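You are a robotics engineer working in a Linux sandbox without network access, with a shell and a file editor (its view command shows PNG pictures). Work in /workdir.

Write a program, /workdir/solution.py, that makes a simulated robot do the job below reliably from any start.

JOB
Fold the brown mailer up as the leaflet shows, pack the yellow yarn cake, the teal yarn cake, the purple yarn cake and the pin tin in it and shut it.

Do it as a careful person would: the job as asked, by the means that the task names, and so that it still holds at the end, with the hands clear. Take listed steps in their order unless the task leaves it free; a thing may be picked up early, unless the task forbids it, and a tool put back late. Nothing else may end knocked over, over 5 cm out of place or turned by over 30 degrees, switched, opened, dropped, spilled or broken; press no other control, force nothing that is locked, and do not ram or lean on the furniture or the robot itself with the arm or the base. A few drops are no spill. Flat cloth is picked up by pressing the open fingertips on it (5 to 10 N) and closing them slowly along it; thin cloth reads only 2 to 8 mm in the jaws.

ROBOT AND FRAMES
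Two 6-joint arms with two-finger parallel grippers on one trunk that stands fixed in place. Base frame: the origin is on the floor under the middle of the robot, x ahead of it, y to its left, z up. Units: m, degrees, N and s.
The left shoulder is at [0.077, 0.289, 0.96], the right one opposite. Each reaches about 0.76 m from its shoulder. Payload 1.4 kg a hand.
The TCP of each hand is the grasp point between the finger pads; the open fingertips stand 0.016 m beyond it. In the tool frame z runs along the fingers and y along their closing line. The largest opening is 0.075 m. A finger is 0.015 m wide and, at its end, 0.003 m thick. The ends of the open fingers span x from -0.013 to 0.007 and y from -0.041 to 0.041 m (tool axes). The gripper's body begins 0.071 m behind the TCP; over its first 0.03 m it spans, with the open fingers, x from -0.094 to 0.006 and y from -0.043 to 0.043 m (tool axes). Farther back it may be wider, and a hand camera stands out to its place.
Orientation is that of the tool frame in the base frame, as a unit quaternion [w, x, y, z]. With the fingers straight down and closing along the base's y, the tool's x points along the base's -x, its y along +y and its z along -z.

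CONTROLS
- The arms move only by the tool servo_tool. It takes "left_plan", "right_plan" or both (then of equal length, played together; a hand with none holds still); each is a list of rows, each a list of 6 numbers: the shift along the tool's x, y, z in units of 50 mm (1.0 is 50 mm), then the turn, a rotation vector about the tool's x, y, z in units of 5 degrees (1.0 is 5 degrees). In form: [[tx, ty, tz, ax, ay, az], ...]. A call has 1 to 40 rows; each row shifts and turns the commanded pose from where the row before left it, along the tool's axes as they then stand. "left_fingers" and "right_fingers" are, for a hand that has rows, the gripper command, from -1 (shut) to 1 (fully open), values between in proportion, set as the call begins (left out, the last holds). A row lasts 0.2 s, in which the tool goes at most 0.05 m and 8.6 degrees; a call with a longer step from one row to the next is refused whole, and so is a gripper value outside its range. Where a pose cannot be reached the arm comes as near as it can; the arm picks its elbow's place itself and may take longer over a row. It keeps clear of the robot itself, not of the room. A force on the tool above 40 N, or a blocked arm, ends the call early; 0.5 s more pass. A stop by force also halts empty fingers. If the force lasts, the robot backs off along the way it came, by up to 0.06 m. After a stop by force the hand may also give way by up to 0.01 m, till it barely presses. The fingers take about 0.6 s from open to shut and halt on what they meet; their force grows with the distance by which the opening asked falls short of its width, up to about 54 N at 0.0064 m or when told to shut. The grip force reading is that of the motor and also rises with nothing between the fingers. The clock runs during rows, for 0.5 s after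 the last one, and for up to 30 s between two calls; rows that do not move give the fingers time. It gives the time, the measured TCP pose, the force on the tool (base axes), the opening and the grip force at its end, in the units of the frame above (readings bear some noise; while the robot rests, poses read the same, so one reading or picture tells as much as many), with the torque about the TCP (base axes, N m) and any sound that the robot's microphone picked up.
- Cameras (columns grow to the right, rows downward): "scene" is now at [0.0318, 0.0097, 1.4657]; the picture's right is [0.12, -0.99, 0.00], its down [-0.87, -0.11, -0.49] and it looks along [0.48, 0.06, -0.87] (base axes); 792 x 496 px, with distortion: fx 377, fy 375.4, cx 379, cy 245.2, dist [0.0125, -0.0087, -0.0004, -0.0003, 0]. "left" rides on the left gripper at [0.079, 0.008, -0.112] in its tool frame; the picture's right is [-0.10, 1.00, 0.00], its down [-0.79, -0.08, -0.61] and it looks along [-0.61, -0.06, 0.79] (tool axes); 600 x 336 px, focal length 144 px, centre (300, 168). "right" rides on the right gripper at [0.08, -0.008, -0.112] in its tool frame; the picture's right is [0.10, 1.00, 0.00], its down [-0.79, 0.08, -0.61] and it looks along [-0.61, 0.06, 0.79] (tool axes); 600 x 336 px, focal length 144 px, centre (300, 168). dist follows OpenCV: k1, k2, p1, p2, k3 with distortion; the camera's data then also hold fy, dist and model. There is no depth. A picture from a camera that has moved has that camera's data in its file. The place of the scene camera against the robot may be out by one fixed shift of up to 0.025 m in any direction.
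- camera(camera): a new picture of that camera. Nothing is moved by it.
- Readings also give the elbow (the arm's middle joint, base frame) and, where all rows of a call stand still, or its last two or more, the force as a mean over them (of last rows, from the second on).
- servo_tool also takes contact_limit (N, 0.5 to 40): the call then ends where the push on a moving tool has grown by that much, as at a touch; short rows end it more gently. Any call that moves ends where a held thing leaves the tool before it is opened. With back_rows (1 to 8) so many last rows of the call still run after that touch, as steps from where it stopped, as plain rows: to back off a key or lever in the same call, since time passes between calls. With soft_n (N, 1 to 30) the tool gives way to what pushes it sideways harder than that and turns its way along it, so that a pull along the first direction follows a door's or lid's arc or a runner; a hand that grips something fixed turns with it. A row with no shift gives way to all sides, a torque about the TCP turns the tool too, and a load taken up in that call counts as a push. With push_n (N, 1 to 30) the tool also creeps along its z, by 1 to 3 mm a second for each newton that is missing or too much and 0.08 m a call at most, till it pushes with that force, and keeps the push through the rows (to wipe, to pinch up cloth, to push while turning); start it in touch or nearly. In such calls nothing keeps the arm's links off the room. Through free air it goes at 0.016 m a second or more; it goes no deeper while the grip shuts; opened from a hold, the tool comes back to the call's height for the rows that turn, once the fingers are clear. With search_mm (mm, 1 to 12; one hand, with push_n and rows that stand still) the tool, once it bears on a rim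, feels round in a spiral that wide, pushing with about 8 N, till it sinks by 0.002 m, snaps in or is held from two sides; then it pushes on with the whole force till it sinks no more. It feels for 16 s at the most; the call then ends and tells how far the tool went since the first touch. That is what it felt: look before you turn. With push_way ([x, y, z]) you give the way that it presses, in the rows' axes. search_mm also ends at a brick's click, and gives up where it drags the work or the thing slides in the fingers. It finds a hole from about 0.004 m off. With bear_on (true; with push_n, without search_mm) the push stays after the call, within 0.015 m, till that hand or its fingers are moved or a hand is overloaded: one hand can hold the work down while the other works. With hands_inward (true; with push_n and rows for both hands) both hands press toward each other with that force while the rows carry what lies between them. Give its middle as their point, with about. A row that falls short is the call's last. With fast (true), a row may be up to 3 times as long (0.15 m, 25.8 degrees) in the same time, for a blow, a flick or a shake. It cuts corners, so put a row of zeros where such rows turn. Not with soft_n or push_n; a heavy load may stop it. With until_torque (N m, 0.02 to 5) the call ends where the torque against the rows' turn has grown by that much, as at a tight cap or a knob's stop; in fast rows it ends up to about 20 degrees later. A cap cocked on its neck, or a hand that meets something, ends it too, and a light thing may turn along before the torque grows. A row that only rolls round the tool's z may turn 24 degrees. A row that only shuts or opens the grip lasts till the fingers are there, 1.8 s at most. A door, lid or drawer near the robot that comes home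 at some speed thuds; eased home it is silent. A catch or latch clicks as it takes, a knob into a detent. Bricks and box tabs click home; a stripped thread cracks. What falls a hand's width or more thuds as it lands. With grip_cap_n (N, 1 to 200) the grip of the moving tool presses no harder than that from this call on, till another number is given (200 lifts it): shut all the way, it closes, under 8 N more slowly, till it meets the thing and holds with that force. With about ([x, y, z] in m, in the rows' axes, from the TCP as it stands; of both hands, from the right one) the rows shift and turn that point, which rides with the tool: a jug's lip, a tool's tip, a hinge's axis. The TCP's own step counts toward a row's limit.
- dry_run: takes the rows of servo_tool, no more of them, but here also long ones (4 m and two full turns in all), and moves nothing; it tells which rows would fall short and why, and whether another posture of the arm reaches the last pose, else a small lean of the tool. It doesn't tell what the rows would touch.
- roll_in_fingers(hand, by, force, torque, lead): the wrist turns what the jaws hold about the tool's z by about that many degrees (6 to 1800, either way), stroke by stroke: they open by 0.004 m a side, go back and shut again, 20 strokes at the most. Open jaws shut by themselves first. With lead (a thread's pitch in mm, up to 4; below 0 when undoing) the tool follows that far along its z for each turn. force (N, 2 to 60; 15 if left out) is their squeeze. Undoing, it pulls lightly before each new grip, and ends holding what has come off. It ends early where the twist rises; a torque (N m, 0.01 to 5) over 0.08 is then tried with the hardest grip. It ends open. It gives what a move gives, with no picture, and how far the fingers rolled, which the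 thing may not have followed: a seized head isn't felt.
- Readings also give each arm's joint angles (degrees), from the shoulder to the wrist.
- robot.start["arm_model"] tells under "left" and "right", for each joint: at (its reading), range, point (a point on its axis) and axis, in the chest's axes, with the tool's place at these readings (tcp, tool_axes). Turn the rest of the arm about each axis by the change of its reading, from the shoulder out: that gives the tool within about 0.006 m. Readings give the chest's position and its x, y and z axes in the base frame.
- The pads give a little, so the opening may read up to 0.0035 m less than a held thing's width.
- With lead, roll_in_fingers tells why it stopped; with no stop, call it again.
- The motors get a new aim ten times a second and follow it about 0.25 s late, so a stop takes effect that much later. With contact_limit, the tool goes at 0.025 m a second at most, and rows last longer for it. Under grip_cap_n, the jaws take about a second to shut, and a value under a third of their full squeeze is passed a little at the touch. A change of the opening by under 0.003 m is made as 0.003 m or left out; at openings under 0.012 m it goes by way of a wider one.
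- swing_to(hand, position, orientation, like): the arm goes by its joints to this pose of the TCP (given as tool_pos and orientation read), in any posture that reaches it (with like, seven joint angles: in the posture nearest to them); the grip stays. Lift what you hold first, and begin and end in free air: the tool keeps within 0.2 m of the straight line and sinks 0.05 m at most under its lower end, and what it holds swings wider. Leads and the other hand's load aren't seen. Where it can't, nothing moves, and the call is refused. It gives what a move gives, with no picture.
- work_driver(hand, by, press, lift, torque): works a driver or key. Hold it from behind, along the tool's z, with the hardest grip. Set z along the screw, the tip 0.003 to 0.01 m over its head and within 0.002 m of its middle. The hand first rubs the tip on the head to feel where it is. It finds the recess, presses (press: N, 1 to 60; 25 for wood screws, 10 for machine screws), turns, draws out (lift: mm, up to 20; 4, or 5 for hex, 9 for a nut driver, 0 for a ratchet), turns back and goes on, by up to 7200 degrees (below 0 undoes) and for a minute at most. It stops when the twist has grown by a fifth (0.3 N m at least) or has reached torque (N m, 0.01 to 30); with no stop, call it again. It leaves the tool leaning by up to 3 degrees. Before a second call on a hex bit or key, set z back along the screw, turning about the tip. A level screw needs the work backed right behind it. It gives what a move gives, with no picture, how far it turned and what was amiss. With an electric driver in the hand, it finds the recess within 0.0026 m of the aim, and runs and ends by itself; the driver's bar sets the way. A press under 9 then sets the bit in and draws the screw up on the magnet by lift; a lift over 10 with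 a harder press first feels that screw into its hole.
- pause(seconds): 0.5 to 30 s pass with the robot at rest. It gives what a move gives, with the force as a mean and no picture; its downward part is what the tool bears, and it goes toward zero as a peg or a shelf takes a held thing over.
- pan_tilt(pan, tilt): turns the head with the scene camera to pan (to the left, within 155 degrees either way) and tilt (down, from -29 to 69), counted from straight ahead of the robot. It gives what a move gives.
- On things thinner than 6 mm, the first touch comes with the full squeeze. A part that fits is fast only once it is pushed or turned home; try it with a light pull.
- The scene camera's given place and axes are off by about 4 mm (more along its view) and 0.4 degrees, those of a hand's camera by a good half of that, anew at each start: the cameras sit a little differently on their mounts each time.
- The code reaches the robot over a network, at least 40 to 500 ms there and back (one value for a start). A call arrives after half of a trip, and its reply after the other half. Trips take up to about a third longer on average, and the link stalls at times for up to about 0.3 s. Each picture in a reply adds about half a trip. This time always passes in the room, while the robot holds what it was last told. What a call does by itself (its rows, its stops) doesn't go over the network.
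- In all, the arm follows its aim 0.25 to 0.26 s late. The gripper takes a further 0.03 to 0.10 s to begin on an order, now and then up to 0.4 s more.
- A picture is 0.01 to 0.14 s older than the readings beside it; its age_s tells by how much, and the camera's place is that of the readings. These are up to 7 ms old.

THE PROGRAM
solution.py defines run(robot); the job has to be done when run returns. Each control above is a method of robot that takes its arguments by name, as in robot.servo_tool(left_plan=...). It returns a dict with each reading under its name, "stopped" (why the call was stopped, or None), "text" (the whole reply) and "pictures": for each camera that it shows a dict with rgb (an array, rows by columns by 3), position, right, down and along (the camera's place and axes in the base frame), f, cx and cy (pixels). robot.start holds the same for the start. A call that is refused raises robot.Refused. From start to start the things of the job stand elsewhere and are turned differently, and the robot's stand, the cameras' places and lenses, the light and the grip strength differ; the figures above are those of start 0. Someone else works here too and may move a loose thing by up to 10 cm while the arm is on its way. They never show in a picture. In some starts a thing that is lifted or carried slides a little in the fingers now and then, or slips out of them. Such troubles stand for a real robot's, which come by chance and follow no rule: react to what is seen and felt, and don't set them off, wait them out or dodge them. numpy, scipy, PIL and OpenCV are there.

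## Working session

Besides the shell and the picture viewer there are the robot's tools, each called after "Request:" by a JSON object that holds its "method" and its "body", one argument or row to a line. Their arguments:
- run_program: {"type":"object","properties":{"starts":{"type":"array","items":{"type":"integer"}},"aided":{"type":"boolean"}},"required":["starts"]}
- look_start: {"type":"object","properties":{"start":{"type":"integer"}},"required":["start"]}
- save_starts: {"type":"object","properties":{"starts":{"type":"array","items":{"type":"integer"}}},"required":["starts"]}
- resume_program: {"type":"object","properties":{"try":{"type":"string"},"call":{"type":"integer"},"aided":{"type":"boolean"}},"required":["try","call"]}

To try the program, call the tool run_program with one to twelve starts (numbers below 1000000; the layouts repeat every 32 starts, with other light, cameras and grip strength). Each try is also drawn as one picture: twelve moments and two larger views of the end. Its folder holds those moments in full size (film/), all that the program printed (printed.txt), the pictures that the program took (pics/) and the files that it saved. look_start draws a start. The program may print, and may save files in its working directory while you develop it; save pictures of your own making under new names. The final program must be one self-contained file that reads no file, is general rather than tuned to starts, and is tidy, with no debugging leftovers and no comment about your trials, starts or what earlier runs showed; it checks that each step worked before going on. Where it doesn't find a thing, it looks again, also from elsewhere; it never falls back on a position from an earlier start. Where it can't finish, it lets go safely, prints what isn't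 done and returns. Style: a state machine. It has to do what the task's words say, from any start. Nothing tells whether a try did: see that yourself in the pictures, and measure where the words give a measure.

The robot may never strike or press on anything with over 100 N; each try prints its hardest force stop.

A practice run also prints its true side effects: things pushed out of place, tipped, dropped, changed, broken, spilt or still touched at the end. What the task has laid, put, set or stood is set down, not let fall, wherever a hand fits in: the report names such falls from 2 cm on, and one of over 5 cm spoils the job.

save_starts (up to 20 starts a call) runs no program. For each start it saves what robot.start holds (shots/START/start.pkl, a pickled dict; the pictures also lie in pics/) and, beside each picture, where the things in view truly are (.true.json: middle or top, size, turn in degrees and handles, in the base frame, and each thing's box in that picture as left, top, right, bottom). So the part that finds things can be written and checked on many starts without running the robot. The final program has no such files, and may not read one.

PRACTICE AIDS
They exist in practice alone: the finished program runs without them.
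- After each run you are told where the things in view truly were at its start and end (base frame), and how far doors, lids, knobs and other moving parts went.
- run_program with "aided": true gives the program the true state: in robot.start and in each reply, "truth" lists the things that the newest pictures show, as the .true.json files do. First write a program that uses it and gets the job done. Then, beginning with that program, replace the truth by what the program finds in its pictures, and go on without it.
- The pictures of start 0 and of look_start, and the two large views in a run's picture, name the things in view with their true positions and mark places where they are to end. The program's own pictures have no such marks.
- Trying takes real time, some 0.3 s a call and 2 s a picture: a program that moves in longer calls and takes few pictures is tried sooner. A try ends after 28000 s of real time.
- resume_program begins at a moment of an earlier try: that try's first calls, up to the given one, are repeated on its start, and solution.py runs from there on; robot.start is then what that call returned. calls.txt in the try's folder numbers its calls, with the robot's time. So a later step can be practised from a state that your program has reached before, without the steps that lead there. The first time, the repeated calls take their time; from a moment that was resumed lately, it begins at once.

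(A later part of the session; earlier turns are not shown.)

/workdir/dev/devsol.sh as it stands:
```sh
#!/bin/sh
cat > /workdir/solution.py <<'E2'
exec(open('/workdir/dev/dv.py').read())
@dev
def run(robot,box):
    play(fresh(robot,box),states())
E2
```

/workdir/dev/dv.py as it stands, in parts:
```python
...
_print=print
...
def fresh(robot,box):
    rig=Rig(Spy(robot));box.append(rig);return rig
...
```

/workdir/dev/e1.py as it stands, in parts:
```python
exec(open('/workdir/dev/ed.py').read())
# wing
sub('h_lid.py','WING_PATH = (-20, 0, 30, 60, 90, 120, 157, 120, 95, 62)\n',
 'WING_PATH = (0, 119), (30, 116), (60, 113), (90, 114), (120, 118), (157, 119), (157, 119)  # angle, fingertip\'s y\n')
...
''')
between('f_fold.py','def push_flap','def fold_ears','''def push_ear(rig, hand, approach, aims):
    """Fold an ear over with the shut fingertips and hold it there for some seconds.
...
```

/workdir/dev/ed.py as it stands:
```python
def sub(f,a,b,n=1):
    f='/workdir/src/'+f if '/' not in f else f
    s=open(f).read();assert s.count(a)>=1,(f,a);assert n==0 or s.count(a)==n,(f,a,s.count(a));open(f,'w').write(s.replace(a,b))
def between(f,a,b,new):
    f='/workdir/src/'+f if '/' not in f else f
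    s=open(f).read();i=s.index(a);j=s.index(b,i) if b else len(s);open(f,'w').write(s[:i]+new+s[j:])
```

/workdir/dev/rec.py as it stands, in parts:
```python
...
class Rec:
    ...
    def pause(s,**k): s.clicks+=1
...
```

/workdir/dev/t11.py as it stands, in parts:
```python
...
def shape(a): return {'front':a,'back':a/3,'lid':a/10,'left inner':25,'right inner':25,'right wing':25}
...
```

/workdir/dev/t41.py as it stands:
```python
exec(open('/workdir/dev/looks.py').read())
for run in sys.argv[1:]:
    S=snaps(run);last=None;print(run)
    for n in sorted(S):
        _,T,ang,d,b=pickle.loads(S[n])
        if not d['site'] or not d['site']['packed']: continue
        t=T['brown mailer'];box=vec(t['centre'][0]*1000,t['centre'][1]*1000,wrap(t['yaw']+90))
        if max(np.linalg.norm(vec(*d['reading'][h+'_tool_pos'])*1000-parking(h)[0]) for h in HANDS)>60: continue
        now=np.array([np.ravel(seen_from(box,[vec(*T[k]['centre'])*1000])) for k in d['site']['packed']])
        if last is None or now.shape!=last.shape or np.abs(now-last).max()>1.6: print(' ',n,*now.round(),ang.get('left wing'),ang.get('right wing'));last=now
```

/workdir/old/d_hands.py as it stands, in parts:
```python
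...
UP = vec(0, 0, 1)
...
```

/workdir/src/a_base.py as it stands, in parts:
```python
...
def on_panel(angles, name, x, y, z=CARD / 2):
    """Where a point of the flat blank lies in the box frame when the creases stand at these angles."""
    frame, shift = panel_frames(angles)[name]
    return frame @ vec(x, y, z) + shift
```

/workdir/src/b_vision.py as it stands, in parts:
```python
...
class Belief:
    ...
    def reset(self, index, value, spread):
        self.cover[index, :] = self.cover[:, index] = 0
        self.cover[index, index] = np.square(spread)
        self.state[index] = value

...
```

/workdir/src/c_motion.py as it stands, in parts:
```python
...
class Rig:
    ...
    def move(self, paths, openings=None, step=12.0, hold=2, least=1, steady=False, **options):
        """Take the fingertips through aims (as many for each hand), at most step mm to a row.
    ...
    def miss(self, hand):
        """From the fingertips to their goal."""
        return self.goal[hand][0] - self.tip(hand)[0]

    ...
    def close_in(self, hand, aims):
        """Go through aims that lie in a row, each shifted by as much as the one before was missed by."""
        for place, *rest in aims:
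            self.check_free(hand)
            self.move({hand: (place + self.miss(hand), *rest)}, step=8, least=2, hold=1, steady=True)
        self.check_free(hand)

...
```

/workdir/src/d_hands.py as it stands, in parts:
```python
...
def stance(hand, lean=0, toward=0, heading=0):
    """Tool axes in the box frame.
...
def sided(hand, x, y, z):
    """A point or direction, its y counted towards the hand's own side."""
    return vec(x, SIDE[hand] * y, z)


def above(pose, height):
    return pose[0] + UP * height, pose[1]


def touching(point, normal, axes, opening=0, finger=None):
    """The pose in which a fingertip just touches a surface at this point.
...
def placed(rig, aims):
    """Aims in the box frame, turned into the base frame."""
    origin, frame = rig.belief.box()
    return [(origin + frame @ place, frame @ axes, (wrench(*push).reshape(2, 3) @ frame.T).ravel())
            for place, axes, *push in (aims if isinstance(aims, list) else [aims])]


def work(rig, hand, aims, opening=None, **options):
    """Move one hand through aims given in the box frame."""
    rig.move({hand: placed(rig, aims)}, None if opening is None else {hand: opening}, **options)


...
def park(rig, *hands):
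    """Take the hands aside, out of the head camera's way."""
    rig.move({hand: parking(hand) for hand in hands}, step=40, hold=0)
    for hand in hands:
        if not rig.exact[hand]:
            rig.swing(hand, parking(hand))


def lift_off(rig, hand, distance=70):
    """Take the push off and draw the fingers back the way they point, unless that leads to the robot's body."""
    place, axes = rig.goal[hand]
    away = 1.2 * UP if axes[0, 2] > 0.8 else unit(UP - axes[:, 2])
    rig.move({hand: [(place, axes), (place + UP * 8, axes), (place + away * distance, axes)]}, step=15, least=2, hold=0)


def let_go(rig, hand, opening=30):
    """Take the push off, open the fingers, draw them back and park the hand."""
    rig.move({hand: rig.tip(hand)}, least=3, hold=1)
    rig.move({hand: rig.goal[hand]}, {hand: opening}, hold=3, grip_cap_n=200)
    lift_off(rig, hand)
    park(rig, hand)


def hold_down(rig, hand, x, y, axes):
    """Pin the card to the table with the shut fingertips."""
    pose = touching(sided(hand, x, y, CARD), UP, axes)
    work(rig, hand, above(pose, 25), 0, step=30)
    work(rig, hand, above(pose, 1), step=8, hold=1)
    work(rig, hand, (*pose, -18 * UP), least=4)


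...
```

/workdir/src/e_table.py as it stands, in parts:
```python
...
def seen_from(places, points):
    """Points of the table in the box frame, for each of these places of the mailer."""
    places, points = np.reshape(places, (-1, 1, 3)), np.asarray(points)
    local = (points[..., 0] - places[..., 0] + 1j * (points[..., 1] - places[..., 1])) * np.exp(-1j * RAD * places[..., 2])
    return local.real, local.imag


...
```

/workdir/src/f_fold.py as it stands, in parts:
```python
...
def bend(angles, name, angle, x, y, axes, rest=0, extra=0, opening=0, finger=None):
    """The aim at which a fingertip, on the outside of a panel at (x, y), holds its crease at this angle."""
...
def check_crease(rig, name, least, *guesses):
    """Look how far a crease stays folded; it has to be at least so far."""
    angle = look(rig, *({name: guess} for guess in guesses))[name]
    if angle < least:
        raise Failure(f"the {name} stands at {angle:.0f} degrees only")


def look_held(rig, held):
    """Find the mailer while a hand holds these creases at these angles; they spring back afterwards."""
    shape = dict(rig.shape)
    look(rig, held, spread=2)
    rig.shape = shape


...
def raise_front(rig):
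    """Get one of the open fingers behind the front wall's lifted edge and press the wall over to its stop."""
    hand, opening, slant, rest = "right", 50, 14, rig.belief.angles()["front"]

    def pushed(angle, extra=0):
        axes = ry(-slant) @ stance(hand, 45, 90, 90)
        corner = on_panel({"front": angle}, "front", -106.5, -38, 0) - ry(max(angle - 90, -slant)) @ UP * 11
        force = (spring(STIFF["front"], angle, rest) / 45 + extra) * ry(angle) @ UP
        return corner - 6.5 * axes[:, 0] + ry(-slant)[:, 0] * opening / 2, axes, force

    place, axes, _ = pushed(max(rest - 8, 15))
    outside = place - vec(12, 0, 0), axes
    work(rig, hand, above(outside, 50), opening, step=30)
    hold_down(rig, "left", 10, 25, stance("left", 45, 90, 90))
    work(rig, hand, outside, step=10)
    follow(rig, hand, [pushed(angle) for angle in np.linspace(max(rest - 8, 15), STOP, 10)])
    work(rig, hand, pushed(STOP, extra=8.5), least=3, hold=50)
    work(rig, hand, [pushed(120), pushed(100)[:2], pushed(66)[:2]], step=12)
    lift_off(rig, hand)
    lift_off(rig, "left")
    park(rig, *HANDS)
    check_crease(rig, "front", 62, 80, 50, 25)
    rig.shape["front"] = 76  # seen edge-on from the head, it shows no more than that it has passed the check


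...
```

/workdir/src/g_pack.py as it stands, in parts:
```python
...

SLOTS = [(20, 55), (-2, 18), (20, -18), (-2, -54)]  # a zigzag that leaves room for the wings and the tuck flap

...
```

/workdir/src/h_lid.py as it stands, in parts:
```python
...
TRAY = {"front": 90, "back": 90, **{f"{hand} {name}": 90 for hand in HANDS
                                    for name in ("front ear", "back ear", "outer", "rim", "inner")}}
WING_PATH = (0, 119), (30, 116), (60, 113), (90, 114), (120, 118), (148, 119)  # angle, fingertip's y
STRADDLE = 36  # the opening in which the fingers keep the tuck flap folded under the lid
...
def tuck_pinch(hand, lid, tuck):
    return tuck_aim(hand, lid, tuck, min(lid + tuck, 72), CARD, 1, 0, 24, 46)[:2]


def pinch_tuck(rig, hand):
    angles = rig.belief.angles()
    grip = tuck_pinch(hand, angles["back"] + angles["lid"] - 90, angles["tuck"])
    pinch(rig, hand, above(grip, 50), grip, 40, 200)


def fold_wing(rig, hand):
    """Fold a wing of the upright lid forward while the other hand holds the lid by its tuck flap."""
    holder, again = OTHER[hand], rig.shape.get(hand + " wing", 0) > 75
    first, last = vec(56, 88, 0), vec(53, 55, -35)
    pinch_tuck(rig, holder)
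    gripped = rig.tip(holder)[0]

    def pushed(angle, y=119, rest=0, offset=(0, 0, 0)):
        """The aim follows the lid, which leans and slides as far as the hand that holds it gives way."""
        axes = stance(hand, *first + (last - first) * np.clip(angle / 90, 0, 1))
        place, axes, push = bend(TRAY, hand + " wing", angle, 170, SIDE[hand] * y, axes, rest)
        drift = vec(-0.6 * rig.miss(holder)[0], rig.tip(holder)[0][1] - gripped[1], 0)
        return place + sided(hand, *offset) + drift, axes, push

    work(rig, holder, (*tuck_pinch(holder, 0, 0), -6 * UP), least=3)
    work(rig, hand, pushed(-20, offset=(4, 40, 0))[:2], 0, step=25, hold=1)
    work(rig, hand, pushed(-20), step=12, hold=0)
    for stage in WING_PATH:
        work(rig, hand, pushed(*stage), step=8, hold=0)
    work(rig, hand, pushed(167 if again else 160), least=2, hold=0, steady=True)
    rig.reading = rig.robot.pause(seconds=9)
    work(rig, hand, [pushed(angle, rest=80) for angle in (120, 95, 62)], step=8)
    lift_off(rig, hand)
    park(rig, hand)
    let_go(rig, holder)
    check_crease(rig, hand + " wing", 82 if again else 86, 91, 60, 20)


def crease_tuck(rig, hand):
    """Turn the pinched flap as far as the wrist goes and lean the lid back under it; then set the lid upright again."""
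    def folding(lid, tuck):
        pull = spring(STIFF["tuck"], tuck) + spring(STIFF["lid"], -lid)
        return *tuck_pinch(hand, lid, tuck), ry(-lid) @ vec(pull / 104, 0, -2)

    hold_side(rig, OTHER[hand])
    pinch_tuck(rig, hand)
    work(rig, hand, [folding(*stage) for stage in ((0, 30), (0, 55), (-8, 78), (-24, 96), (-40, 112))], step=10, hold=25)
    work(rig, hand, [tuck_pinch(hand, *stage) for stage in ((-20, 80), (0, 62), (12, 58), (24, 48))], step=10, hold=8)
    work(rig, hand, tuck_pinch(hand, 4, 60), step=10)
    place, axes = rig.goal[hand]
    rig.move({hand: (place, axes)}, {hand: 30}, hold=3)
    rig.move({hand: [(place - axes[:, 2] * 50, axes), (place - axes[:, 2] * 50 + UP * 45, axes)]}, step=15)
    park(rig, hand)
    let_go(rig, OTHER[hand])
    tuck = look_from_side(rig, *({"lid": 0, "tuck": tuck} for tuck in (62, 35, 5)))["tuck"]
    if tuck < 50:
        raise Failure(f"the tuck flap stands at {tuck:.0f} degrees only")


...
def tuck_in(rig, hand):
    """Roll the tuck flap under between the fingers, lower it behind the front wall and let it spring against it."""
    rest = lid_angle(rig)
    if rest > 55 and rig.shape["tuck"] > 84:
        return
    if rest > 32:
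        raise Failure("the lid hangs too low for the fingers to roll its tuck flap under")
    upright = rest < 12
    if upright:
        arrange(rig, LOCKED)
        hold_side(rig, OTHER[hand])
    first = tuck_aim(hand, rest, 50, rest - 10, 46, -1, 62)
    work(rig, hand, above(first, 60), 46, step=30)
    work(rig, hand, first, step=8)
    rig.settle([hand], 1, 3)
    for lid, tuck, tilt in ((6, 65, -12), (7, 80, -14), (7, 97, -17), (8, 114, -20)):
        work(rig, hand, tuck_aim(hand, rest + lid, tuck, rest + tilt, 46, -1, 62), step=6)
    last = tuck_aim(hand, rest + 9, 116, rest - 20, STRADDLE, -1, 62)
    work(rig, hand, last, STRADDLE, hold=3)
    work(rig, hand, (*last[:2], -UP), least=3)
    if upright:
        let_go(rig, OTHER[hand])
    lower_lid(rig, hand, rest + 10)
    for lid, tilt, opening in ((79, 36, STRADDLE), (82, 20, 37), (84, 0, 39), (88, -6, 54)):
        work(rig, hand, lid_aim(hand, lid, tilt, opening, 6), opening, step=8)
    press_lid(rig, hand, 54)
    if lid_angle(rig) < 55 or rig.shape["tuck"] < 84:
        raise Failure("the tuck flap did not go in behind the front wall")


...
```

```bash
cd /workdir; cat > /tmp/e2.py <<'E'
exec(open('/workdir/dev/ed.py').read())
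sub('h_lid.py','WING_PATH = (0, 119), (30, 116), (60, 113), (90, 114), (120, 118), (148, 119)  # angle, fingertip\'s y',
 'WING_PATH = (0, 119), (20, 118), (40, 117), (60, 116), (80, 116), (100, 117), (120, 118), (138, 119), (151, 119)  # angle, y')
between('h_lid.py','def fold_wing','def crease_tuck','''def fold_wing(rig, hand):
    """Fold a wing of the upright lid forward while the other hand holds the lid by its tuck flap."""
    holder, again = OTHER[hand], rig.shape.get(hand + " wing", 0) > 75
    first, last = vec(56, 88, 0), vec(53, 55, -35)
    pinch_tuck(rig, holder)
    rig.move({holder: (*rig.goal[holder], -6 * UP)}, least=2, hold=0)
    work(rig, holder, (*tuck_pinch(holder, 0, 0), -6 * UP), least=3)
    look_held(rig, {"lid": 0, "tuck": 0})
    held = rig.tip(holder)[0]

    def pushed(angle, y=119, rest=0, offset=(0, 0, 0)):
        """The aim follows the lid, which leans and slides as far as the hand that holds it gives way."""
        axes = stance(hand, *first + (last - first) * np.clip(angle / 90, 0, 1))
        place, axes, push = bend(TRAY, hand + " wing", angle, 170, SIDE[hand] * y, axes, rest)
        tip = np.ravel(seen_from(rig.belief["box"], [rig.tip(holder)[0]]))
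        drift = vec(0.55 * (tip[0] - tuck_pinch(holder, 0, 0)[0][0]), rig.tip(holder)[0][1] - held[1], 0)
        return place + sided(hand, *offset) + drift, axes, push

    work(rig, hand, pushed(-20, offset=(4, 40, 0))[:2], 0, step=25, hold=1)
    work(rig, hand, pushed(-20), step=12, hold=0)
    for stage in (*WING_PATH, (165 if again else 158, 119)):
        rig.close_in(hand, placed(rig, pushed(*stage)))
    rig.reading = rig.robot.pause(seconds=9)
    work(rig, hand, [pushed(angle, rest=80) for angle in (120, 95, 62)], step=8)
    lift_off(rig, hand)
    park(rig, hand)
    let_go(rig, holder)
    check_crease(rig, hand + " wing", 81 if again else 84, 91, 60, 20)


''')
sub('h_lid.py','if rest > 32:','if rest > 45:')
sub('g_pack.py','[(20, 55), (-2, 18), (20, -18), (-2, -54)]','[(20, 53), (-2, 16), (20, -20), (-2, -55)]')
sub('d_hands.py','''def hold_down(rig, hand, x, y, axes):
    """Pin the card to the table with the shut fingertips."""
    pose = touching(sided(hand, x, y, CARD), UP, axes)
    work(rig, hand, above(pose, 25), 0, step=30)''','''def hold_down(rig, hand, x, y, axes, opening=0):
    """Pin the card to the table with the fingertips; set apart, they also keep it from turning."""
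    pose = touching(sided(hand, x, y, CARD), UP, axes)
    work(rig, hand, above(pose, 25), opening, step=30)''')
E
python3 /tmp/e2.py
cat > solution.py <<'E'
exec(open('/workdir/dev/dv.py').read())
@dev
def run(robot,box):
    rig=fresh(robot,box);park(rig,*HANDS)
    rig.belief.reset(WHERE['box'],HANDY,1);lift=vec(0,0,70)
    def pushed(angle,slant=14,opening=50):
        axes=ry(-slant)@stance('right',45,90,90)
        corner=on_panel({"front":angle},"front",-106.5,-38,0)-ry(max(angle-90,-slant))@UP*11
        return corner-6.5*axes[:,0]+ry(-slant)[:,0]*opening/2+lift,axes
    for y in (25,12,2,-8):
        p=touching(vec(15,y,3),UP,stance('left',45,90,90))
        work(rig,'right',pushed(15),50,step=30)
        work(rig,'left',(p[0]+lift,p[1]),34,step=30);_print(y,'left',rig.miss('left'),rig.reading['text'][-200:] if 'short' in rig.reading['text'] else '')
        for a in (60,100,140):
            work(rig,'right',pushed(a),step=15);_print('  ',a,rig.miss('right'),rig.miss('left'),rig.reading['stopped'],[l for l in rig.reading['text'].split('\n') if 'short' in l or 'itself' in l or 'clear' in l])
    park(rig,*HANDS)
E
```

```text
(no output)
```

Request:
{"method": "run_program", "body": {
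  "starts": [472],
  "aided": true
}}

```text
start 472: the program ran to its end; ended at 46 s after 24 calls; force stops 0; side effects: none; picture: runs/153_start472/film.png
truly, at the start (base frame, m): brown mailer middle [0.396, -0.044, 0.721], turned -65.0 degrees; yellow yarn cake middle [0.659, -0.209, 0.734], turned -48.0 degrees; brown mailer inside top [0.4, -0.042, 0.723], turned -65.0 degrees; teal yarn cake middle [0.431, -0.323, 0.734], turned 26.0 degrees; purple yarn cake middle [0.487, 0.314, 0.734], turned -143.0 degrees; pin tin middle [0.442, 0.184, 0.73], turned 71.0 degrees; brown mailer right front ear middle [0.374, -0.185, 0.721], turned to -0.0 degrees (shut 90.0, open 0.0); brown mailer right outer wall middle [0.449, -0.157, 0.721], turned to -0.0 degrees (shut 90.0, open 0.0); brown mailer right wall top middle [0.461, -0.184, 0.721], turned to 0.0 degrees (shut 90.0, open 0.0); brown mailer front wall middle [0.323, -0.078, 0.721], turned to 0.0 degrees (shut 90.0, open 0.0); brown mailer right inner wall middle [0.474, -0.211, 0.721], turned to 0.0 degrees (shut 90.0, open 0.0); brown mailer left inner wall middle [0.318, 0.123, 0.721], turned to 0.0 degrees (shut 90.0, open 0.0); brown mailer left wall top middle [0.331, 0.096, 0.721], turned to 0.0 degrees (shut 90.0, open 0.0); brown mailer left outer wall middle [0.343, 0.069, 0.721], turned to -0.0 degrees (shut 90.0, open 0.0); brown mailer right back ear middle [0.518, -0.118, 0.721], turned to 0.0 degrees (shut 90.0, open 0.0); brown mailer left front ear middle [0.274, 0.03, 0.721], turned to -0.0 degrees (shut 90.0, open 0.0)
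truly, at the end (base frame, m): brown mailer middle [0.396, -0.044, 0.721], turned -65.0 degrees; yellow yarn cake middle [0.659, -0.209, 0.734], turned -48.0 degrees; brown mailer inside top [0.4, -0.042, 0.723], turned -65.0 degrees; teal yarn cake middle [0.431, -0.323, 0.734], turned 26.0 degrees; purple yarn cake middle [0.487, 0.314, 0.734], turned -143.0 degrees; pin tin middle [0.442, 0.184, 0.73], turned 71.0 degrees; brown mailer right front ear middle [0.374, -0.185, 0.721], turned to -0.0 degrees (shut 90.0, open 0.0); brown mailer right inner wall middle [0.474, -0.211, 0.721], turned to 0.0 degrees (shut 90.0, open 0.0); brown mailer left inner wall middle [0.318, 0.123, 0.721], turned to 0.0 degrees (shut 90.0, open 0.0); brown mailer right wall top middle [0.461, -0.184, 0.721], turned to 0.0 degrees (shut 90.0, open 0.0); brown mailer right outer wall middle [0.449, -0.157, 0.721], turned to -0.0 degrees (shut 90.0, open 0.0); brown mailer left wall top middle [0.331, 0.096, 0.721], turned to 0.0 degrees (shut 90.0, open 0.0); brown mailer front wall middle [0.323, -0.078, 0.721], turned to 0.0 degrees (shut 90.0, open 0.0); brown mailer left back ear middle [0.418, 0.097, 0.721], turned to 0.0 degrees (shut 90.0, open 0.0); brown mailer left outer wall middle [0.343, 0.069, 0.721], turned to -0.0 degrees (shut 90.0, open 0.0); brown mailer left lid wing middle [0.497, 0.12, 0.721], turned to 0.0 degrees (shut 90.0, open 0.0)
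truly, parts that move: brown mailer right front ear turns from 90 (shut) to 0 (open) degrees: -0 at the start, -0 to -0 on the way, -0 at the end; brown mailer right outer wall turns from 90 (shut) to 0 (open) degrees: -0 at the start, -0 to -0 on the way, -0 at the end; brown mailer right wall top turns from 90 (shut) to 0 (open) degrees: 0 at the start, 0 to 0 on the way, 0 at the end; brown mailer front wall turns from 90 (shut) to 0 (open) degrees: 0 at the start, 0 to 0 on the way, 0 at the end; brown mailer right inner wall turns from 90 (shut) to 0 (open) degrees: 0 at the start, 0 to 0 on the way, 0 at the end; brown mailer left inner wall turns from 90 (shut) to 0 (open) degrees: 0 at the start, 0 to 0 on the way, 0 at the end; brown mailer left wall top turns from 90 (shut) to 0 (open) degrees: 0 at the start, 0 to 0 on the way, 0 at the end; brown mailer left outer wall turns from 90 (shut) to 0 (open) degrees: -0 at the start, -0 to -0 on the way, -0 at the end
25 left [0.7 1.4 1.9] 
   60 [-1.2 -2.7 -2.7] [0.5 1.6 1.7] None []
   100 [-1.1 -1.5 -1.5] [0.4 1.9 1.6] None []
   140 [-0.4 -0.2  0.7] [0.2 2.  1.5] None []
12 left [ 0.6  2.4 -0.6] 
   60 [-2.  -2.5 -2.5] [ 0.4  2.6 -0.6] None []
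   100 [-0.8 -0.7 -1. ] [ 0.1  2.7 -0.7] None []
   140 [-1.  -0.5 -0.1] [ 0.   2.9 -0.7] None []
2 left [ 0.6  2.1 -0.6] 
   60 [-2.1 -1.6 -3.2] [ 0.6  2.3 -0.6] None []
   100 [-0.4 -0.5  0.2] [ 0.6  2.4 -0.6] None []
   140 [-0.6 -1.1 -0.4] [ 0.5  2.5 -0.6] None []
-8 left [0.9 1.7 0.2] 
   60 [-2.3 -1.1 -2.4] [0.8 1.9 0.2] None []
   100 [-1.4 -1.4 -0.7] [0.7 2.1 0. ] None []
   140 [-1.  -0.9 -0.8] [0.6 2.2 0. ] None []
END call 24
```

```bash
cd /workdir; python3 - <<'E'
exec(open('/workdir/dev/ed.py').read())
sub('f_fold.py','hold_down(rig, "left", 10, 25, stance("left", 45, 90, 90))','hold_down(rig, "left", 19, 0, stance("left", 45, 90, 90), 26)')
E
sh dev/devsol.sh
```

```text
(no output)
```

Request:
{"method": "run_program", "body": {
  "starts": [504,454,461,464],
  "aided": true
}}

```text
start 504: the program ran to its end; ended at 1538 s after 766 calls; force stops 0; side effects: none; picture: runs/154_start504/film.png
truly, at the start (base frame, m): brown mailer middle [0.396, -0.044, 0.721], turned -65.0 degrees; yellow yarn cake middle [0.659, -0.209, 0.734], turned -48.0 degrees; brown mailer inside top [0.4, -0.042, 0.723], turned -65.0 degrees; teal yarn cake middle [0.431, -0.323, 0.734], turned 26.0 degrees; purple yarn cake middle [0.487, 0.314, 0.734], turned -143.0 degrees; pin tin middle [0.442, 0.184, 0.73], turned 71.0 degrees; brown mailer right front ear middle [0.374, -0.185, 0.721], turned to -0.0 degrees (shut 90.0, open 0.0); brown mailer left inner wall middle [0.318, 0.123, 0.721], turned to 0.0 degrees (shut 90.0, open 0.0); brown mailer left wall top middle [0.331, 0.096, 0.721], turned to 0.0 degrees (shut 90.0, open 0.0); brown mailer left back ear middle [0.418, 0.097, 0.721], turned to 0.0 degrees (shut 90.0, open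 0.0); brown mailer left outer wall middle [0.343, 0.069, 0.721], turned to -0.0 degrees (shut 90.0, open 0.0); brown mailer right outer wall middle [0.449, -0.157, 0.721], turned to -0.0 degrees (shut 90.0, open 0.0); brown mailer front wall middle [0.323, -0.078, 0.721], turned to 0.0 degrees (shut 90.0, open 0.0); brown mailer right wall top middle [0.461, -0.184, 0.721], turned to 0.0 degrees (shut 90.0, open 0.0); brown mailer right inner wall middle [0.474, -0.211, 0.721], turned to 0.0 degrees (shut 90.0, open 0.0); brown mailer left lid wing middle [0.497, 0.12, 0.721], turned to 0.0 degrees (shut 90.0, open 0.0)
truly, at the end (base frame, m): brown mailer middle [0.406, -0.018, 0.721], turned -90.0 degrees; teal yarn cake middle [0.404, -0.08, 0.737], turned 76.0 degrees; pin tin middle [0.405, 0.002, 0.733], turned 30.0 degrees; brown mailer right wall top middle [0.406, -0.113, 0.775], turned to 89.9 degrees (shut 90.0, open 0.0); brown mailer right front ear middle [0.375, -0.113, 0.747], turned to 89.5 degrees (shut 90.0, open 0.0); brown mailer right outer wall middle [0.406, -0.116, 0.748], turned to 89.5 degrees (shut 90.0, open 0.0); brown mailer right inner wall middle [0.406, -0.109, 0.749], turned to 89.3 degrees (shut 90.0, open 0.0); brown mailer left wall top middle [0.405, 0.077, 0.774], turned to 92.1 degrees (shut 90.0, open 0.0); brown mailer left outer wall middle [0.405, 0.081, 0.748], turned to 89.5 degrees (shut 90.0, open 0.0); brown mailer left inner wall middle [0.405, 0.073, 0.748], turned to 87.1 degrees (shut 90.0, open 0.0); brown mailer left lid wing middle [0.405, 0.066, 0.753], turned to 97.9 degrees (shut 90.0, open 0.0); brown mailer front wall middle [0.351, -0.018, 0.748], turned to 89.3 degrees (shut 90.0, open 0.0); brown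 mailer tuck flap middle [0.354, -0.018, 0.747], turned to 88.0 degrees (shut 90.0, open 0.0); brown mailer lid middle [0.406, -0.018, 0.772], turned to 91.4 degrees (shut 90.0, open 0.0)
truly, parts that move: brown mailer right front ear turns from 90 (shut) to 0 (open) degrees: -0 at the start, -24.4 to 153.5 on the way, 89.5 at the end; brown mailer left inner wall turns from 90 (shut) to 0 (open) degrees: 0 at the start, 0 to 88.7 on the way, 87.1 at the end; brown mailer left wall top turns from 90 (shut) to 0 (open) degrees: 0 at the start, -0.2 to 96.4 on the way, 92.1 at the end; brown mailer left back ear turns from 90 (shut) to 0 (open) degrees: 0 at the start, -1 to 151 on the way, 89.5 at the end; brown mailer left outer wall turns from 90 (shut) to 0 (open) degrees: -0 at the start, -0.1 to 90.5 on the way, 89.5 at the end; brown mailer right outer wall turns from 90 (shut) to 0 (open) degrees: -0 at the start, -0.1 to 90.6 on the way, 89.5 at the end; brown mailer front wall turns from 90 (shut) to 0 (open) degrees: 0 at the start, 0 to 145 on the way, 89.3 at the end; brown mailer right wall top turns from 90 (shut) to 0 (open) degrees: 0 at the start, -0.3 to 98.1 on the way, 89.9 at the end
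Could not lift the lid's edge: the right wing stands at 6 degrees only
The mailer is folded, packed and shut.
END call 766

start 454: the program ran to its end; ended at 1526 s after 728 calls; force stops 0; side effects: none; picture: runs/154_start454/film.png
truly, at the start (base frame, m): brown mailer middle [0.435, -0.224, 0.721], turned 5.0 degrees; yellow yarn cake middle [0.339, -0.413, 0.734], turned -60.0 degrees; brown mailer inside top [0.435, -0.22, 0.723], turned 5.0 degrees; teal yarn cake middle [0.552, -0.436, 0.734], turned -26.0 degrees; purple yarn cake middle [0.324, 0.18, 0.734], turned 131.0 degrees; pin tin middle [0.458, 0.139, 0.73], turned 139.0 degrees; brown mailer left lid wing middle [0.316, -0.073, 0.721], turned to 0.0 degrees (shut 90.0, open 0.0); brown mailer tuck flap middle [0.415, 0.01, 0.721], turned to -0.0 degrees (shut 90.0, open 0.0); brown mailer left front ear middle [0.324, -0.313, 0.721], turned to -0.0 degrees (shut 90.0, open 0.0); brown mailer left wall top middle [0.281, -0.238, 0.721], turned to 0.0 degrees (shut 90.0, open 0.0); brown mailer left outer wall middle [0.311, -0.235, 0.721], turned to -0.0 degrees (shut 90.0, open 0.0); brown mailer left inner wall middle [0.252, -0.24, 0.721], turned to 0.0 degrees (shut 90.0, open 0.0); brown mailer lid middle [0.422, -0.065, 0.721], turned to -0.0 degrees (shut 90.0, open 0.0); brown mailer front wall middle [0.442, -0.304, 0.721], turned to 0.0 degrees (shut 90.0, open 0.0); brown mailer left back ear middle [0.311, -0.156, 0.721], turned to 0.0 degrees (shut 90.0, open 0.0); brown mailer back wall middle [0.429, -0.144, 0.721], turned to -0.0 degrees (shut 90.0, open 0.0)
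truly, at the end (base frame, m): brown mailer middle [0.433, -0.017, 0.721], turned -89.0 degrees; yellow yarn cake middle [0.457, -0.03, 0.737], turned -14.0 degrees; brown mailer inside top [0.437, -0.017, 0.723], turned -89.0 degrees; teal yarn cake middle [0.431, -0.072, 0.737], turned 20.0 degrees; purple yarn cake middle [0.429, 0.005, 0.737], turned 101.0 degrees; brown mailer right lid wing middle [0.432, -0.102, 0.79], turned to 95.6 degrees (shut 90.0, open 0.0); brown mailer right wall top middle [0.434, -0.112, 0.775], turned to 90.2 degrees (shut 90.0, open 0.0); brown mailer right outer wall middle [0.434, -0.115, 0.748], turned to 89.5 degrees (shut 90.0, open 0.0); brown mailer right inner wall middle [0.434, -0.108, 0.748], turned to 89.0 degrees (shut 90.0, open 0.0); brown mailer left lid wing middle [0.43, 0.07, 0.79], turned to 91.3 degrees (shut 90.0, open 0.0); brown mailer left wall top middle [0.432, 0.079, 0.774], turned to 91.6 degrees (shut 90.0, open 0.0); brown mailer left outer wall middle [0.432, 0.082, 0.748], turned to 89.5 degrees (shut 90.0, open 0.0); leaflet middle [0.652, 0.281, 0.853], turned -90.0 degrees; brown mailer left inner wall middle [0.432, 0.075, 0.748], turned to 87.6 degrees (shut 90.0, open 0.0); brown mailer tuck flap middle [0.379, -0.017, 0.828], turned to 54.0 degrees (shut 90.0, open 0.0); brown mailer lid middle [0.443, -0.017, 0.805], turned to 53.2 degrees (shut 90.0, open 0.0)
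truly, parts that move: brown mailer left lid wing turns from 90 (shut) to 0 (open) degrees: 0 at the start, 0 to 153.6 on the way, 91.3 at the end; brown mailer tuck flap turns from 90 (shut) to 0 (open) degrees: -0 at the start, -4 to 120 on the way, 54 at the end; brown mailer left front ear turns from 90 (shut) to 0 (open) degrees: -0 at the start, -0.8 to 150.7 on the way, 89.5 at the end; brown mailer left wall top turns from 90 (shut) to 0 (open) degrees: 0 at the start, -0.2 to 94 on the way, 91.6 at the end; brown mailer left outer wall turns from 90 (shut) to 0 (open) degrees: -0 at the start, -0.1 to 90.6 on the way, 89.5 at the end; brown mailer left inner wall turns from 90 (shut) to 0 (open) degrees: 0 at the start, 0 to 140.4 on the way, 87.6 at the end; brown mailer lid turns from 90 (shut) to 0 (open) degrees: -0 at the start, -29.9 to 86.6 on the way, 53.2 at the end; brown mailer front wall turns from 90 (shut) to 0 (open) degrees: 0 at the start, 0 to 139.5 on the way, 90.7 at the end
Could not tuck the lid in: the tuck flap did not go in behind the front wall
Could not tuck the lid in: the lid hangs too low for the fingers to roll its tuck flap under
Could not tuck the lid in: the lid hangs too low for the fingers to roll its tuck flap under
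Could not tuck the lid in: the lid hangs too low for the fingers to roll its tuck flap under
Not done: tuck the lid in; press the lid shut
END call 728

start 461: the program ran to its end; ended at 1496 s after 736 calls; force stops 1, the hardest at 40 N; side effects: none; picture: runs/154_start461/film.png
truly, at the start (base frame, m): brown mailer middle [0.434, -0.09, 0.721], turned -180.0 degrees; yellow yarn cake middle [0.284, -0.463, 0.734], turned -94.0 degrees; brown mailer inside top [0.434, -0.094, 0.723], turned -180.0 degrees; teal yarn cake middle [0.247, -0.37, 0.734], turned 111.0 degrees; purple yarn cake middle [0.412, 0.133, 0.734], turned 98.0 degrees; pin tin middle [0.346, 0.186, 0.73], turned 96.0 degrees; brown mailer right front ear middle [0.315, -0.011, 0.721], turned to -0.0 degrees (shut 90.0, open 0.0); brown mailer right wall top middle [0.279, -0.091, 0.721], turned to 0.0 degrees (shut 90.0, open 0.0); brown mailer right inner wall middle [0.249, -0.091, 0.721], turned to 0.0 degrees (shut 90.0, open 0.0); brown mailer right outer wall middle [0.309, -0.091, 0.721], turned to -0.0 degrees (shut 90.0, open 0.0); brown mailer front wall middle [0.433, -0.01, 0.721], turned to 0.0 degrees (shut 90.0, open 0.0); brown mailer right lid wing middle [0.328, -0.251, 0.721], turned to 0.0 degrees (shut 90.0, open 0.0); brown mailer right back ear middle [0.315, -0.17, 0.721], turned to 0.0 degrees (shut 90.0, open 0.0); brown mailer lid middle [0.434, -0.25, 0.721], turned to -0.0 degrees (shut 90.0, open 0.0); brown mailer back wall middle [0.434, -0.171, 0.721], turned to -0.0 degrees (shut 90.0, open 0.0); brown mailer tuck flap middle [0.434, -0.325, 0.721], turned to -0.0 degrees (shut 90.0, open 0.0)
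truly, at the end (base frame, m): brown mailer middle [0.398, -0.021, 0.721], turned -90.0 degrees; yellow yarn cake middle [0.399, -0.079, 0.737], turned -65.0 degrees; teal yarn cake middle [0.417, -0.039, 0.737], turned 121.0 degrees; purple yarn cake middle [0.395, 0.0, 0.737], turned 25.0 degrees; brown mailer right wall top middle [0.399, -0.117, 0.775], turned to 89.0 degrees (shut 90.0, open 0.0); brown mailer right outer wall middle [0.399, -0.12, 0.748], turned to 89.5 degrees (shut 90.0, open 0.0); brown mailer right inner wall middle [0.399, -0.113, 0.749], turned to 90.2 degrees (shut 90.0, open 0.0); brown mailer right lid wing middle [0.399, -0.106, 0.753], turned to 96.2 degrees (shut 90.0, open 0.0); brown mailer left wall top middle [0.397, 0.074, 0.774], turned to 91.9 degrees (shut 90.0, open 0.0); brown mailer left outer wall middle [0.397, 0.077, 0.748], turned to 89.5 degrees (shut 90.0, open 0.0); leaflet middle [0.625, 0.257, 0.853], turned -89.0 degrees; brown mailer left inner wall middle [0.397, 0.07, 0.748], turned to 87.3 degrees (shut 90.0, open 0.0); brown mailer left lid wing middle [0.398, 0.065, 0.753], turned to 91.9 degrees (shut 90.0, open 0.0); brown mailer front wall middle [0.344, -0.022, 0.748], turned to 89.4 degrees (shut 90.0, open 0.0); brown mailer tuck flap middle [0.347, -0.022, 0.747], turned to 88.0 degrees (shut 90.0, open 0.0); brown mailer lid middle [0.399, -0.021, 0.772], turned to 91.5 degrees (shut 90.0, open 0.0)
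truly, parts that move: brown mailer right front ear turns from 90 (shut) to 0 (open) degrees: -0 at the start, -12.5 to 156.1 on the way, 89.5 at the end; brown mailer right wall top turns from 90 (shut) to 0 (open) degrees: 0 at the start, -0.3 to 94 on the way, 89 at the end; brown mailer right inner wall turns from 90 (shut) to 0 (open) degrees: 0 at the start, 0 to 91.1 on the way, 90.2 at the end; brown mailer right outer wall turns from 90 (shut) to 0 (open) degrees: -0 at the start, -0.1 to 91.9 on the way, 89.5 at the end; brown mailer front wall turns from 90 (shut) to 0 (open) degrees: 0 at the start, 0 to 140.7 on the way, 89.4 at the end; brown mailer right lid wing turns from 90 (shut) to 0 (open) degrees: 0 at the start, 0 to 161.9 on the way, 96.2 at the end; brown mailer right back ear turns from 90 (shut) to 0 (open) degrees: 0 at the start, -4.7 to 143.6 on the way, 89.5 at the end; brown mailer lid turns from 90 (shut) to 0 (open) degrees: -0 at the start, -34.4 to 91.5 on the way, 91.5 at the end
Could not gauge the arms at the work place: the fingers did not get hold of the pin tin
Could not lift the right edge: stopped in row 1 (right hand): the force on the tool passed its limit at 40 N (the readings are from after the stop); the commanded pose is now the measured one
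The mailer is folded, packed and shut.
END call 736

start 464: the program ran to its end; ended at 1508 s after 668 calls; force stops 0; side effects: none; picture: runs/154_start464/film.png
truly, at the start (base frame, m): brown mailer middle [0.334, -0.005, 0.721], turned -87.0 degrees; yellow yarn cake middle [0.262, -0.245, 0.734], turned 76.0 degrees; brown mailer inside top [0.338, -0.005, 0.723], turned -87.0 degrees; teal yarn cake middle [0.271, -0.344, 0.734], turned -15.0 degrees; purple yarn cake middle [0.434, 0.19, 0.734], turned -130.0 degrees; pin tin middle [0.357, 0.263, 0.73], turned 136.0 degrees; brown mailer left outer wall middle [0.326, 0.119, 0.721], turned to -0.0 degrees (shut 90.0, open 0.0); brown mailer left wall top middle [0.325, 0.149, 0.721], turned to 0.0 degrees (shut 90.0, open 0.0); brown mailer left front ear middle [0.248, 0.108, 0.721], turned to -0.0 degrees (shut 90.0, open 0.0); brown mailer left inner wall middle [0.323, 0.178, 0.721], turned to 0.0 degrees (shut 90.0, open 0.0); brown mailer left back ear middle [0.406, 0.118, 0.721], turned to 0.0 degrees (shut 90.0, open 0.0); brown mailer front wall middle [0.254, -0.01, 0.721], turned to 0.0 degrees (shut 90.0, open 0.0); brown mailer back wall middle [0.415, -0.001, 0.721], turned to -0.0 degrees (shut 90.0, open 0.0); brown mailer left lid wing middle [0.488, 0.11, 0.721], turned to 0.0 degrees (shut 90.0, open 0.0); brown mailer right front ear middle [0.262, -0.128, 0.721], turned to -0.0 degrees (shut 90.0, open 0.0); brown mailer right wall top middle [0.343, -0.16, 0.721], turned to 0.0 degrees (shut 90.0, open 0.0)
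truly, at the end (base frame, m): yellow yarn cake middle [0.423, -0.032, 0.737], turned 87.0 degrees; teal yarn cake middle [0.396, -0.074, 0.737], turned 0.0 degrees; pin tin middle [0.4, 0.005, 0.733], turned 108.0 degrees; leaflet middle [0.607, 0.383, 0.853], turned -83.0 degrees; brown mailer right wall top middle [0.403, -0.109, 0.775], turned to 89.7 degrees (shut 90.0, open 0.0); brown mailer right outer wall middle [0.403, -0.112, 0.748], turned to 89.5 degrees (shut 90.0, open 0.0); brown mailer right inner wall middle [0.403, -0.105, 0.749], turned to 89.5 degrees (shut 90.0, open 0.0); brown mailer left wall top middle [0.4, 0.081, 0.774], turned to 92.3 degrees (shut 90.0, open 0.0); brown mailer left outer wall middle [0.4, 0.085, 0.748], turned to 89.5 degrees (shut 90.0, open 0.0); brown mailer left inner wall middle [0.4, 0.078, 0.748], turned to 86.9 degrees (shut 90.0, open 0.0); brown mailer left lid wing middle [0.401, 0.072, 0.753], turned to 93.3 degrees (shut 90.0, open 0.0)
truly, parts that move: brown mailer left outer wall turns from 90 (shut) to 0 (open) degrees: -0 at the start, -0.2 to 90.5 on the way, 89.5 at the end; brown mailer left wall top turns from 90 (shut) to 0 (open) degrees: 0 at the start, -0.2 to 98.3 on the way, 92.3 at the end; brown mailer left front ear turns from 90 (shut) to 0 (open) degrees: -0 at the start, -11.2 to 155.3 on the way, 89.5 at the end; brown mailer left inner wall turns from 90 (shut) to 0 (open) degrees: 0 at the start, 0 to 95.1 on the way, 86.9 at the end; brown mailer left back ear turns from 90 (shut) to 0 (open) degrees: 0 at the start, -1.1 to 148.8 on the way, 89.5 at the end; brown mailer front wall turns from 90 (shut) to 0 (open) degrees: 0 at the start, 0 to 145.6 on the way, 89.3 at the end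; brown mailer back wall turns from 90 (shut) to 0 (open) degrees: -0 at the start, -0.5 to 137.3 on the way, 91.2 at the end; brown mailer left lid wing turns from 90 (shut) to 0 (open) degrees: 0 at the start, 0 to 156.9 on the way, 93.3 at the end
The mailer is folded, packed and shut.
END call 668
```

```bash
cd /workdir; sed -n '/fold the left wing/,$p' runs/154_start454/log.txt | cut -c1-170; for s in 504 461 464; do echo == $s; grep -h 'lower\|[LR]w:[0-9]*/[89][0-9]\|packed\|front:?/[4-9][0-9] back' runs/154_start$s/log.txt | cut -c1-120; done; python3 dev/t41.py 154_start454
```

```text
[564] t1179 >> fold the left wing
  [573] box[408. -21.   0.] e[-13.2  -0.3  -0.6]
  [594] box[409. -19.  -1.] e[-13.7  -0.2   0.3] Lw:91/91
  [595] box[409. -19.  -1.] e[-13.8  -0.1   0.3]
[595] t1241 >> fold the right wing
  [603] box[408. -19.   0.] e[-14.   -0.4  -0.7] lid:2/1 tuck:-2/-2
  [624] box[408. -20.   0.] e[-14.    0.4  -0.7] Rw:96/98
  [625] box[408. -20.   0.] e[-14.2   0.4  -0.9]
  [625] tow [393.8 -19.6  -0.9] [403. -20.   0.]
  [639] box[418. -18.   1.] e[-13.4  -0.2  -0.5]
[639] t1331 >> fold the tuck flap
  [647] box[418. -19.   1.] e[-13.3   0.5  -0.5] Ri:88/90
  [665] box[415. -14.   2.] e[-13.4  -0.3  -0.2] Rr:91/90 tuck:?/63
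  [668] close True lid:0.7/2 tuck:62.4/61
[668] t1400 >> tuck the lid in
  [669] box[415. -14.   2.] e[-13.4  -0.3  -0.1]
  [672] close True lid:0.7/2 tuck:62.4/61
  [673] box[415. -14.   2.] e[-13.3  -0.3  -0.1]
  [681] box[415. -14.   2.] e[-13.3  -0.3  -0.1] tuck:62/61
   lower 2:7 3:6 5:-6 2:-6 2:-7 2:-3
  [713] box[433. -17.   1.] e[-13.4   0.5  -0.3] tuck:54/90 lid:?/89
  [716] close True lid:53.2/54 tuck:54.0/53
Could not tuck the lid in: the tuck flap did not go in behind the front wall
[716] t1503 >> tuck the lid in
  [717] box[433. -17.   1.] e[-13.4   0.3  -0.3] lid:53/89
  [720] close True lid:53.2/54 tuck:54.0/53
Could not tuck the lid in: the lid hangs too low for the fingers to roll its tuck flap under
[720] t1510 >> tuck the lid in
  [721] box[433. -17.   1.] e[-13.3   0.4  -0.3]
  [724] close True lid:53.2/54 tuck:54.0/53
Could not tuck the lid in: the lid hangs too low for the fingers to roll its tuck flap under
[724] t1518 >> tuck the lid in
  [725] box[433. -17.   1.] e[-13.3   0.4  -0.3]
  [728] close True lid:53.2/54 tuck:54.0/53
Could not tuck the lid in: the lid hangs too low for the fingers to roll its tuck flap under
Not done: tuck the lid in; press the lid shut
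END call 728
== 504
  [278] box[394. -22.   0.] e[-1.   1.2  0.3] Lfe:-10/-6 Rfe:-10/-5 front:?/74 back:?/72
  [305] box[401. -23.   0.] e[-1.4  1.2  0.5] Rfe:90/90 Rbe:84/86 front:?/75 back:?/68
  [421] box[394. -33.   1.] e[-1.2  0.4 -0.1] Lo:44/44 Ro:90/90 Rr:92/86 Ri:87/90 Rbe:89/90 front:?/93 back:?/86 lid:?/3
  [422] box[394. -33.   1.] e[-1.1  0.4 -0.1] Lw:0/-3 Rr:92/90 Rw:18/15 front:?/90 back:?/90 lid:?/-3
   packed purple yarn cake [18. 54.] 0
   packed pin tin [ 0. 19.] 0
   packed yellow yarn cake [ 18. -20.] 0
   packed teal yarn cake [ -2. -60.] 0
  [677] box[413. -25.   0.] e[-1.3  1.3  0.1] Rw:94/95
   lower 2:3 2:4 2:3 3:-1 2:-6 2:-1
The mailer is folded, packed and shut.
== 461
  [304] box[397. -36.   0.] e[-0.7  2.  -0.1] Rfe:91/90 Rbe:84/85 front:?/72 back:?/69 Lbe:?/-3
  [421] box[383. -32.   2.] e[-0.8  2.2  0.2] Lo:43/42 Ro:90/90 Rr:92/40 Ri:87/68 Rfe:89/90 Rbe:89/84 front:?/78 back:?/
  [422] box[383. -32.   2.] e[-0.8  2.3  0.4] Lw:0/-4 Rr:92/90 Ri:87/90 Rbe:89/90 Rw:17/12 front:?/90 back:?/90 lid:?/-3
   packed pin tin [17.  58.3] 0
   packed purple yarn cake [-3.3 19.9] 0
   packed teal yarn cake [ 12.5 -25.8] 0
   packed yellow yarn cake [ -1.  -56.1] 0
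  [610] box[393. -25.  -3.] e[-0.1  2.3  0.7] Lw:92/91
  [654] box[400. -23.   1.] e[-0.6  2.9 -0.4] Rw:96/97
   lower 2:1 2:4 2:4 3:0 2:-4 2:-3
  [732] box[398. -21.   0.] e[-0.6  2.3  0.6] Lw:92/91 lid:?/81 tuck:?/90
The mailer is folded, packed and shut.
== 464
  [215] box[386. -14.   1.] e[-2.7 -3.2  0.7] Lfe:-11/-6 Rfe:-11/-6 front:?/80 back:?/72 Lo:?/4 Lbe:?/-3
  [241] box[391. -18.   2.] e[-1.4 -2.9  0. ] Rfe:90/90 Rbe:82/83 front:?/76 back:?/68
  [358] box[389. -23.   1.] e[-1.1 -3.1 -0.2] Lw:0/-4 Rr:92/90 Ri:87/90 Rbe:89/90 Rw:17/13 front:?/90 back:?/90 lid:?/-3
   packed purple yarn cake [15. 55.] 0
   packed pin tin [-1.4 16.1] 0
   packed yellow yarn cake [ 17. -21.] 0
   packed teal yarn cake [ -6. -58.] 0
  [551] box[413. -13.   0.] e[-1.6 -3.1  0.4] Lw:93/94
  [582] box[413.  -9.   1.] e[-0.8 -3.6  0.5] Rw:90/90
   lower 2:2 2:3 2:4 2:-1 2:-2 2:-3
The mailer is folded, packed and shut.
154_start454
  483 [20. 58.] 0.0 16.4
  505 [19. 60.] 0.0 16.4
  506 [19. 60.] [-4. 21.] 0.0 16.4
  540 [20. 59.] [-4. 21.] [ 18. -20.] 0.0 16.4
  562 [20. 59.] [-3. 21.] [ 23. -14.] 0.0 16.4
  563 [20. 59.] [-3. 21.] [ 23. -14.] [ -3. -54.] 0.0 16.4
  593 [22. 59.] [-3. 21.] [ 24. -14.] [ -3. -54.] 91.3 16.4
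  712 [21. 63.] [-4. 22.] [ 24. -13.] [ -3. -55.] 91.3 95.6
```

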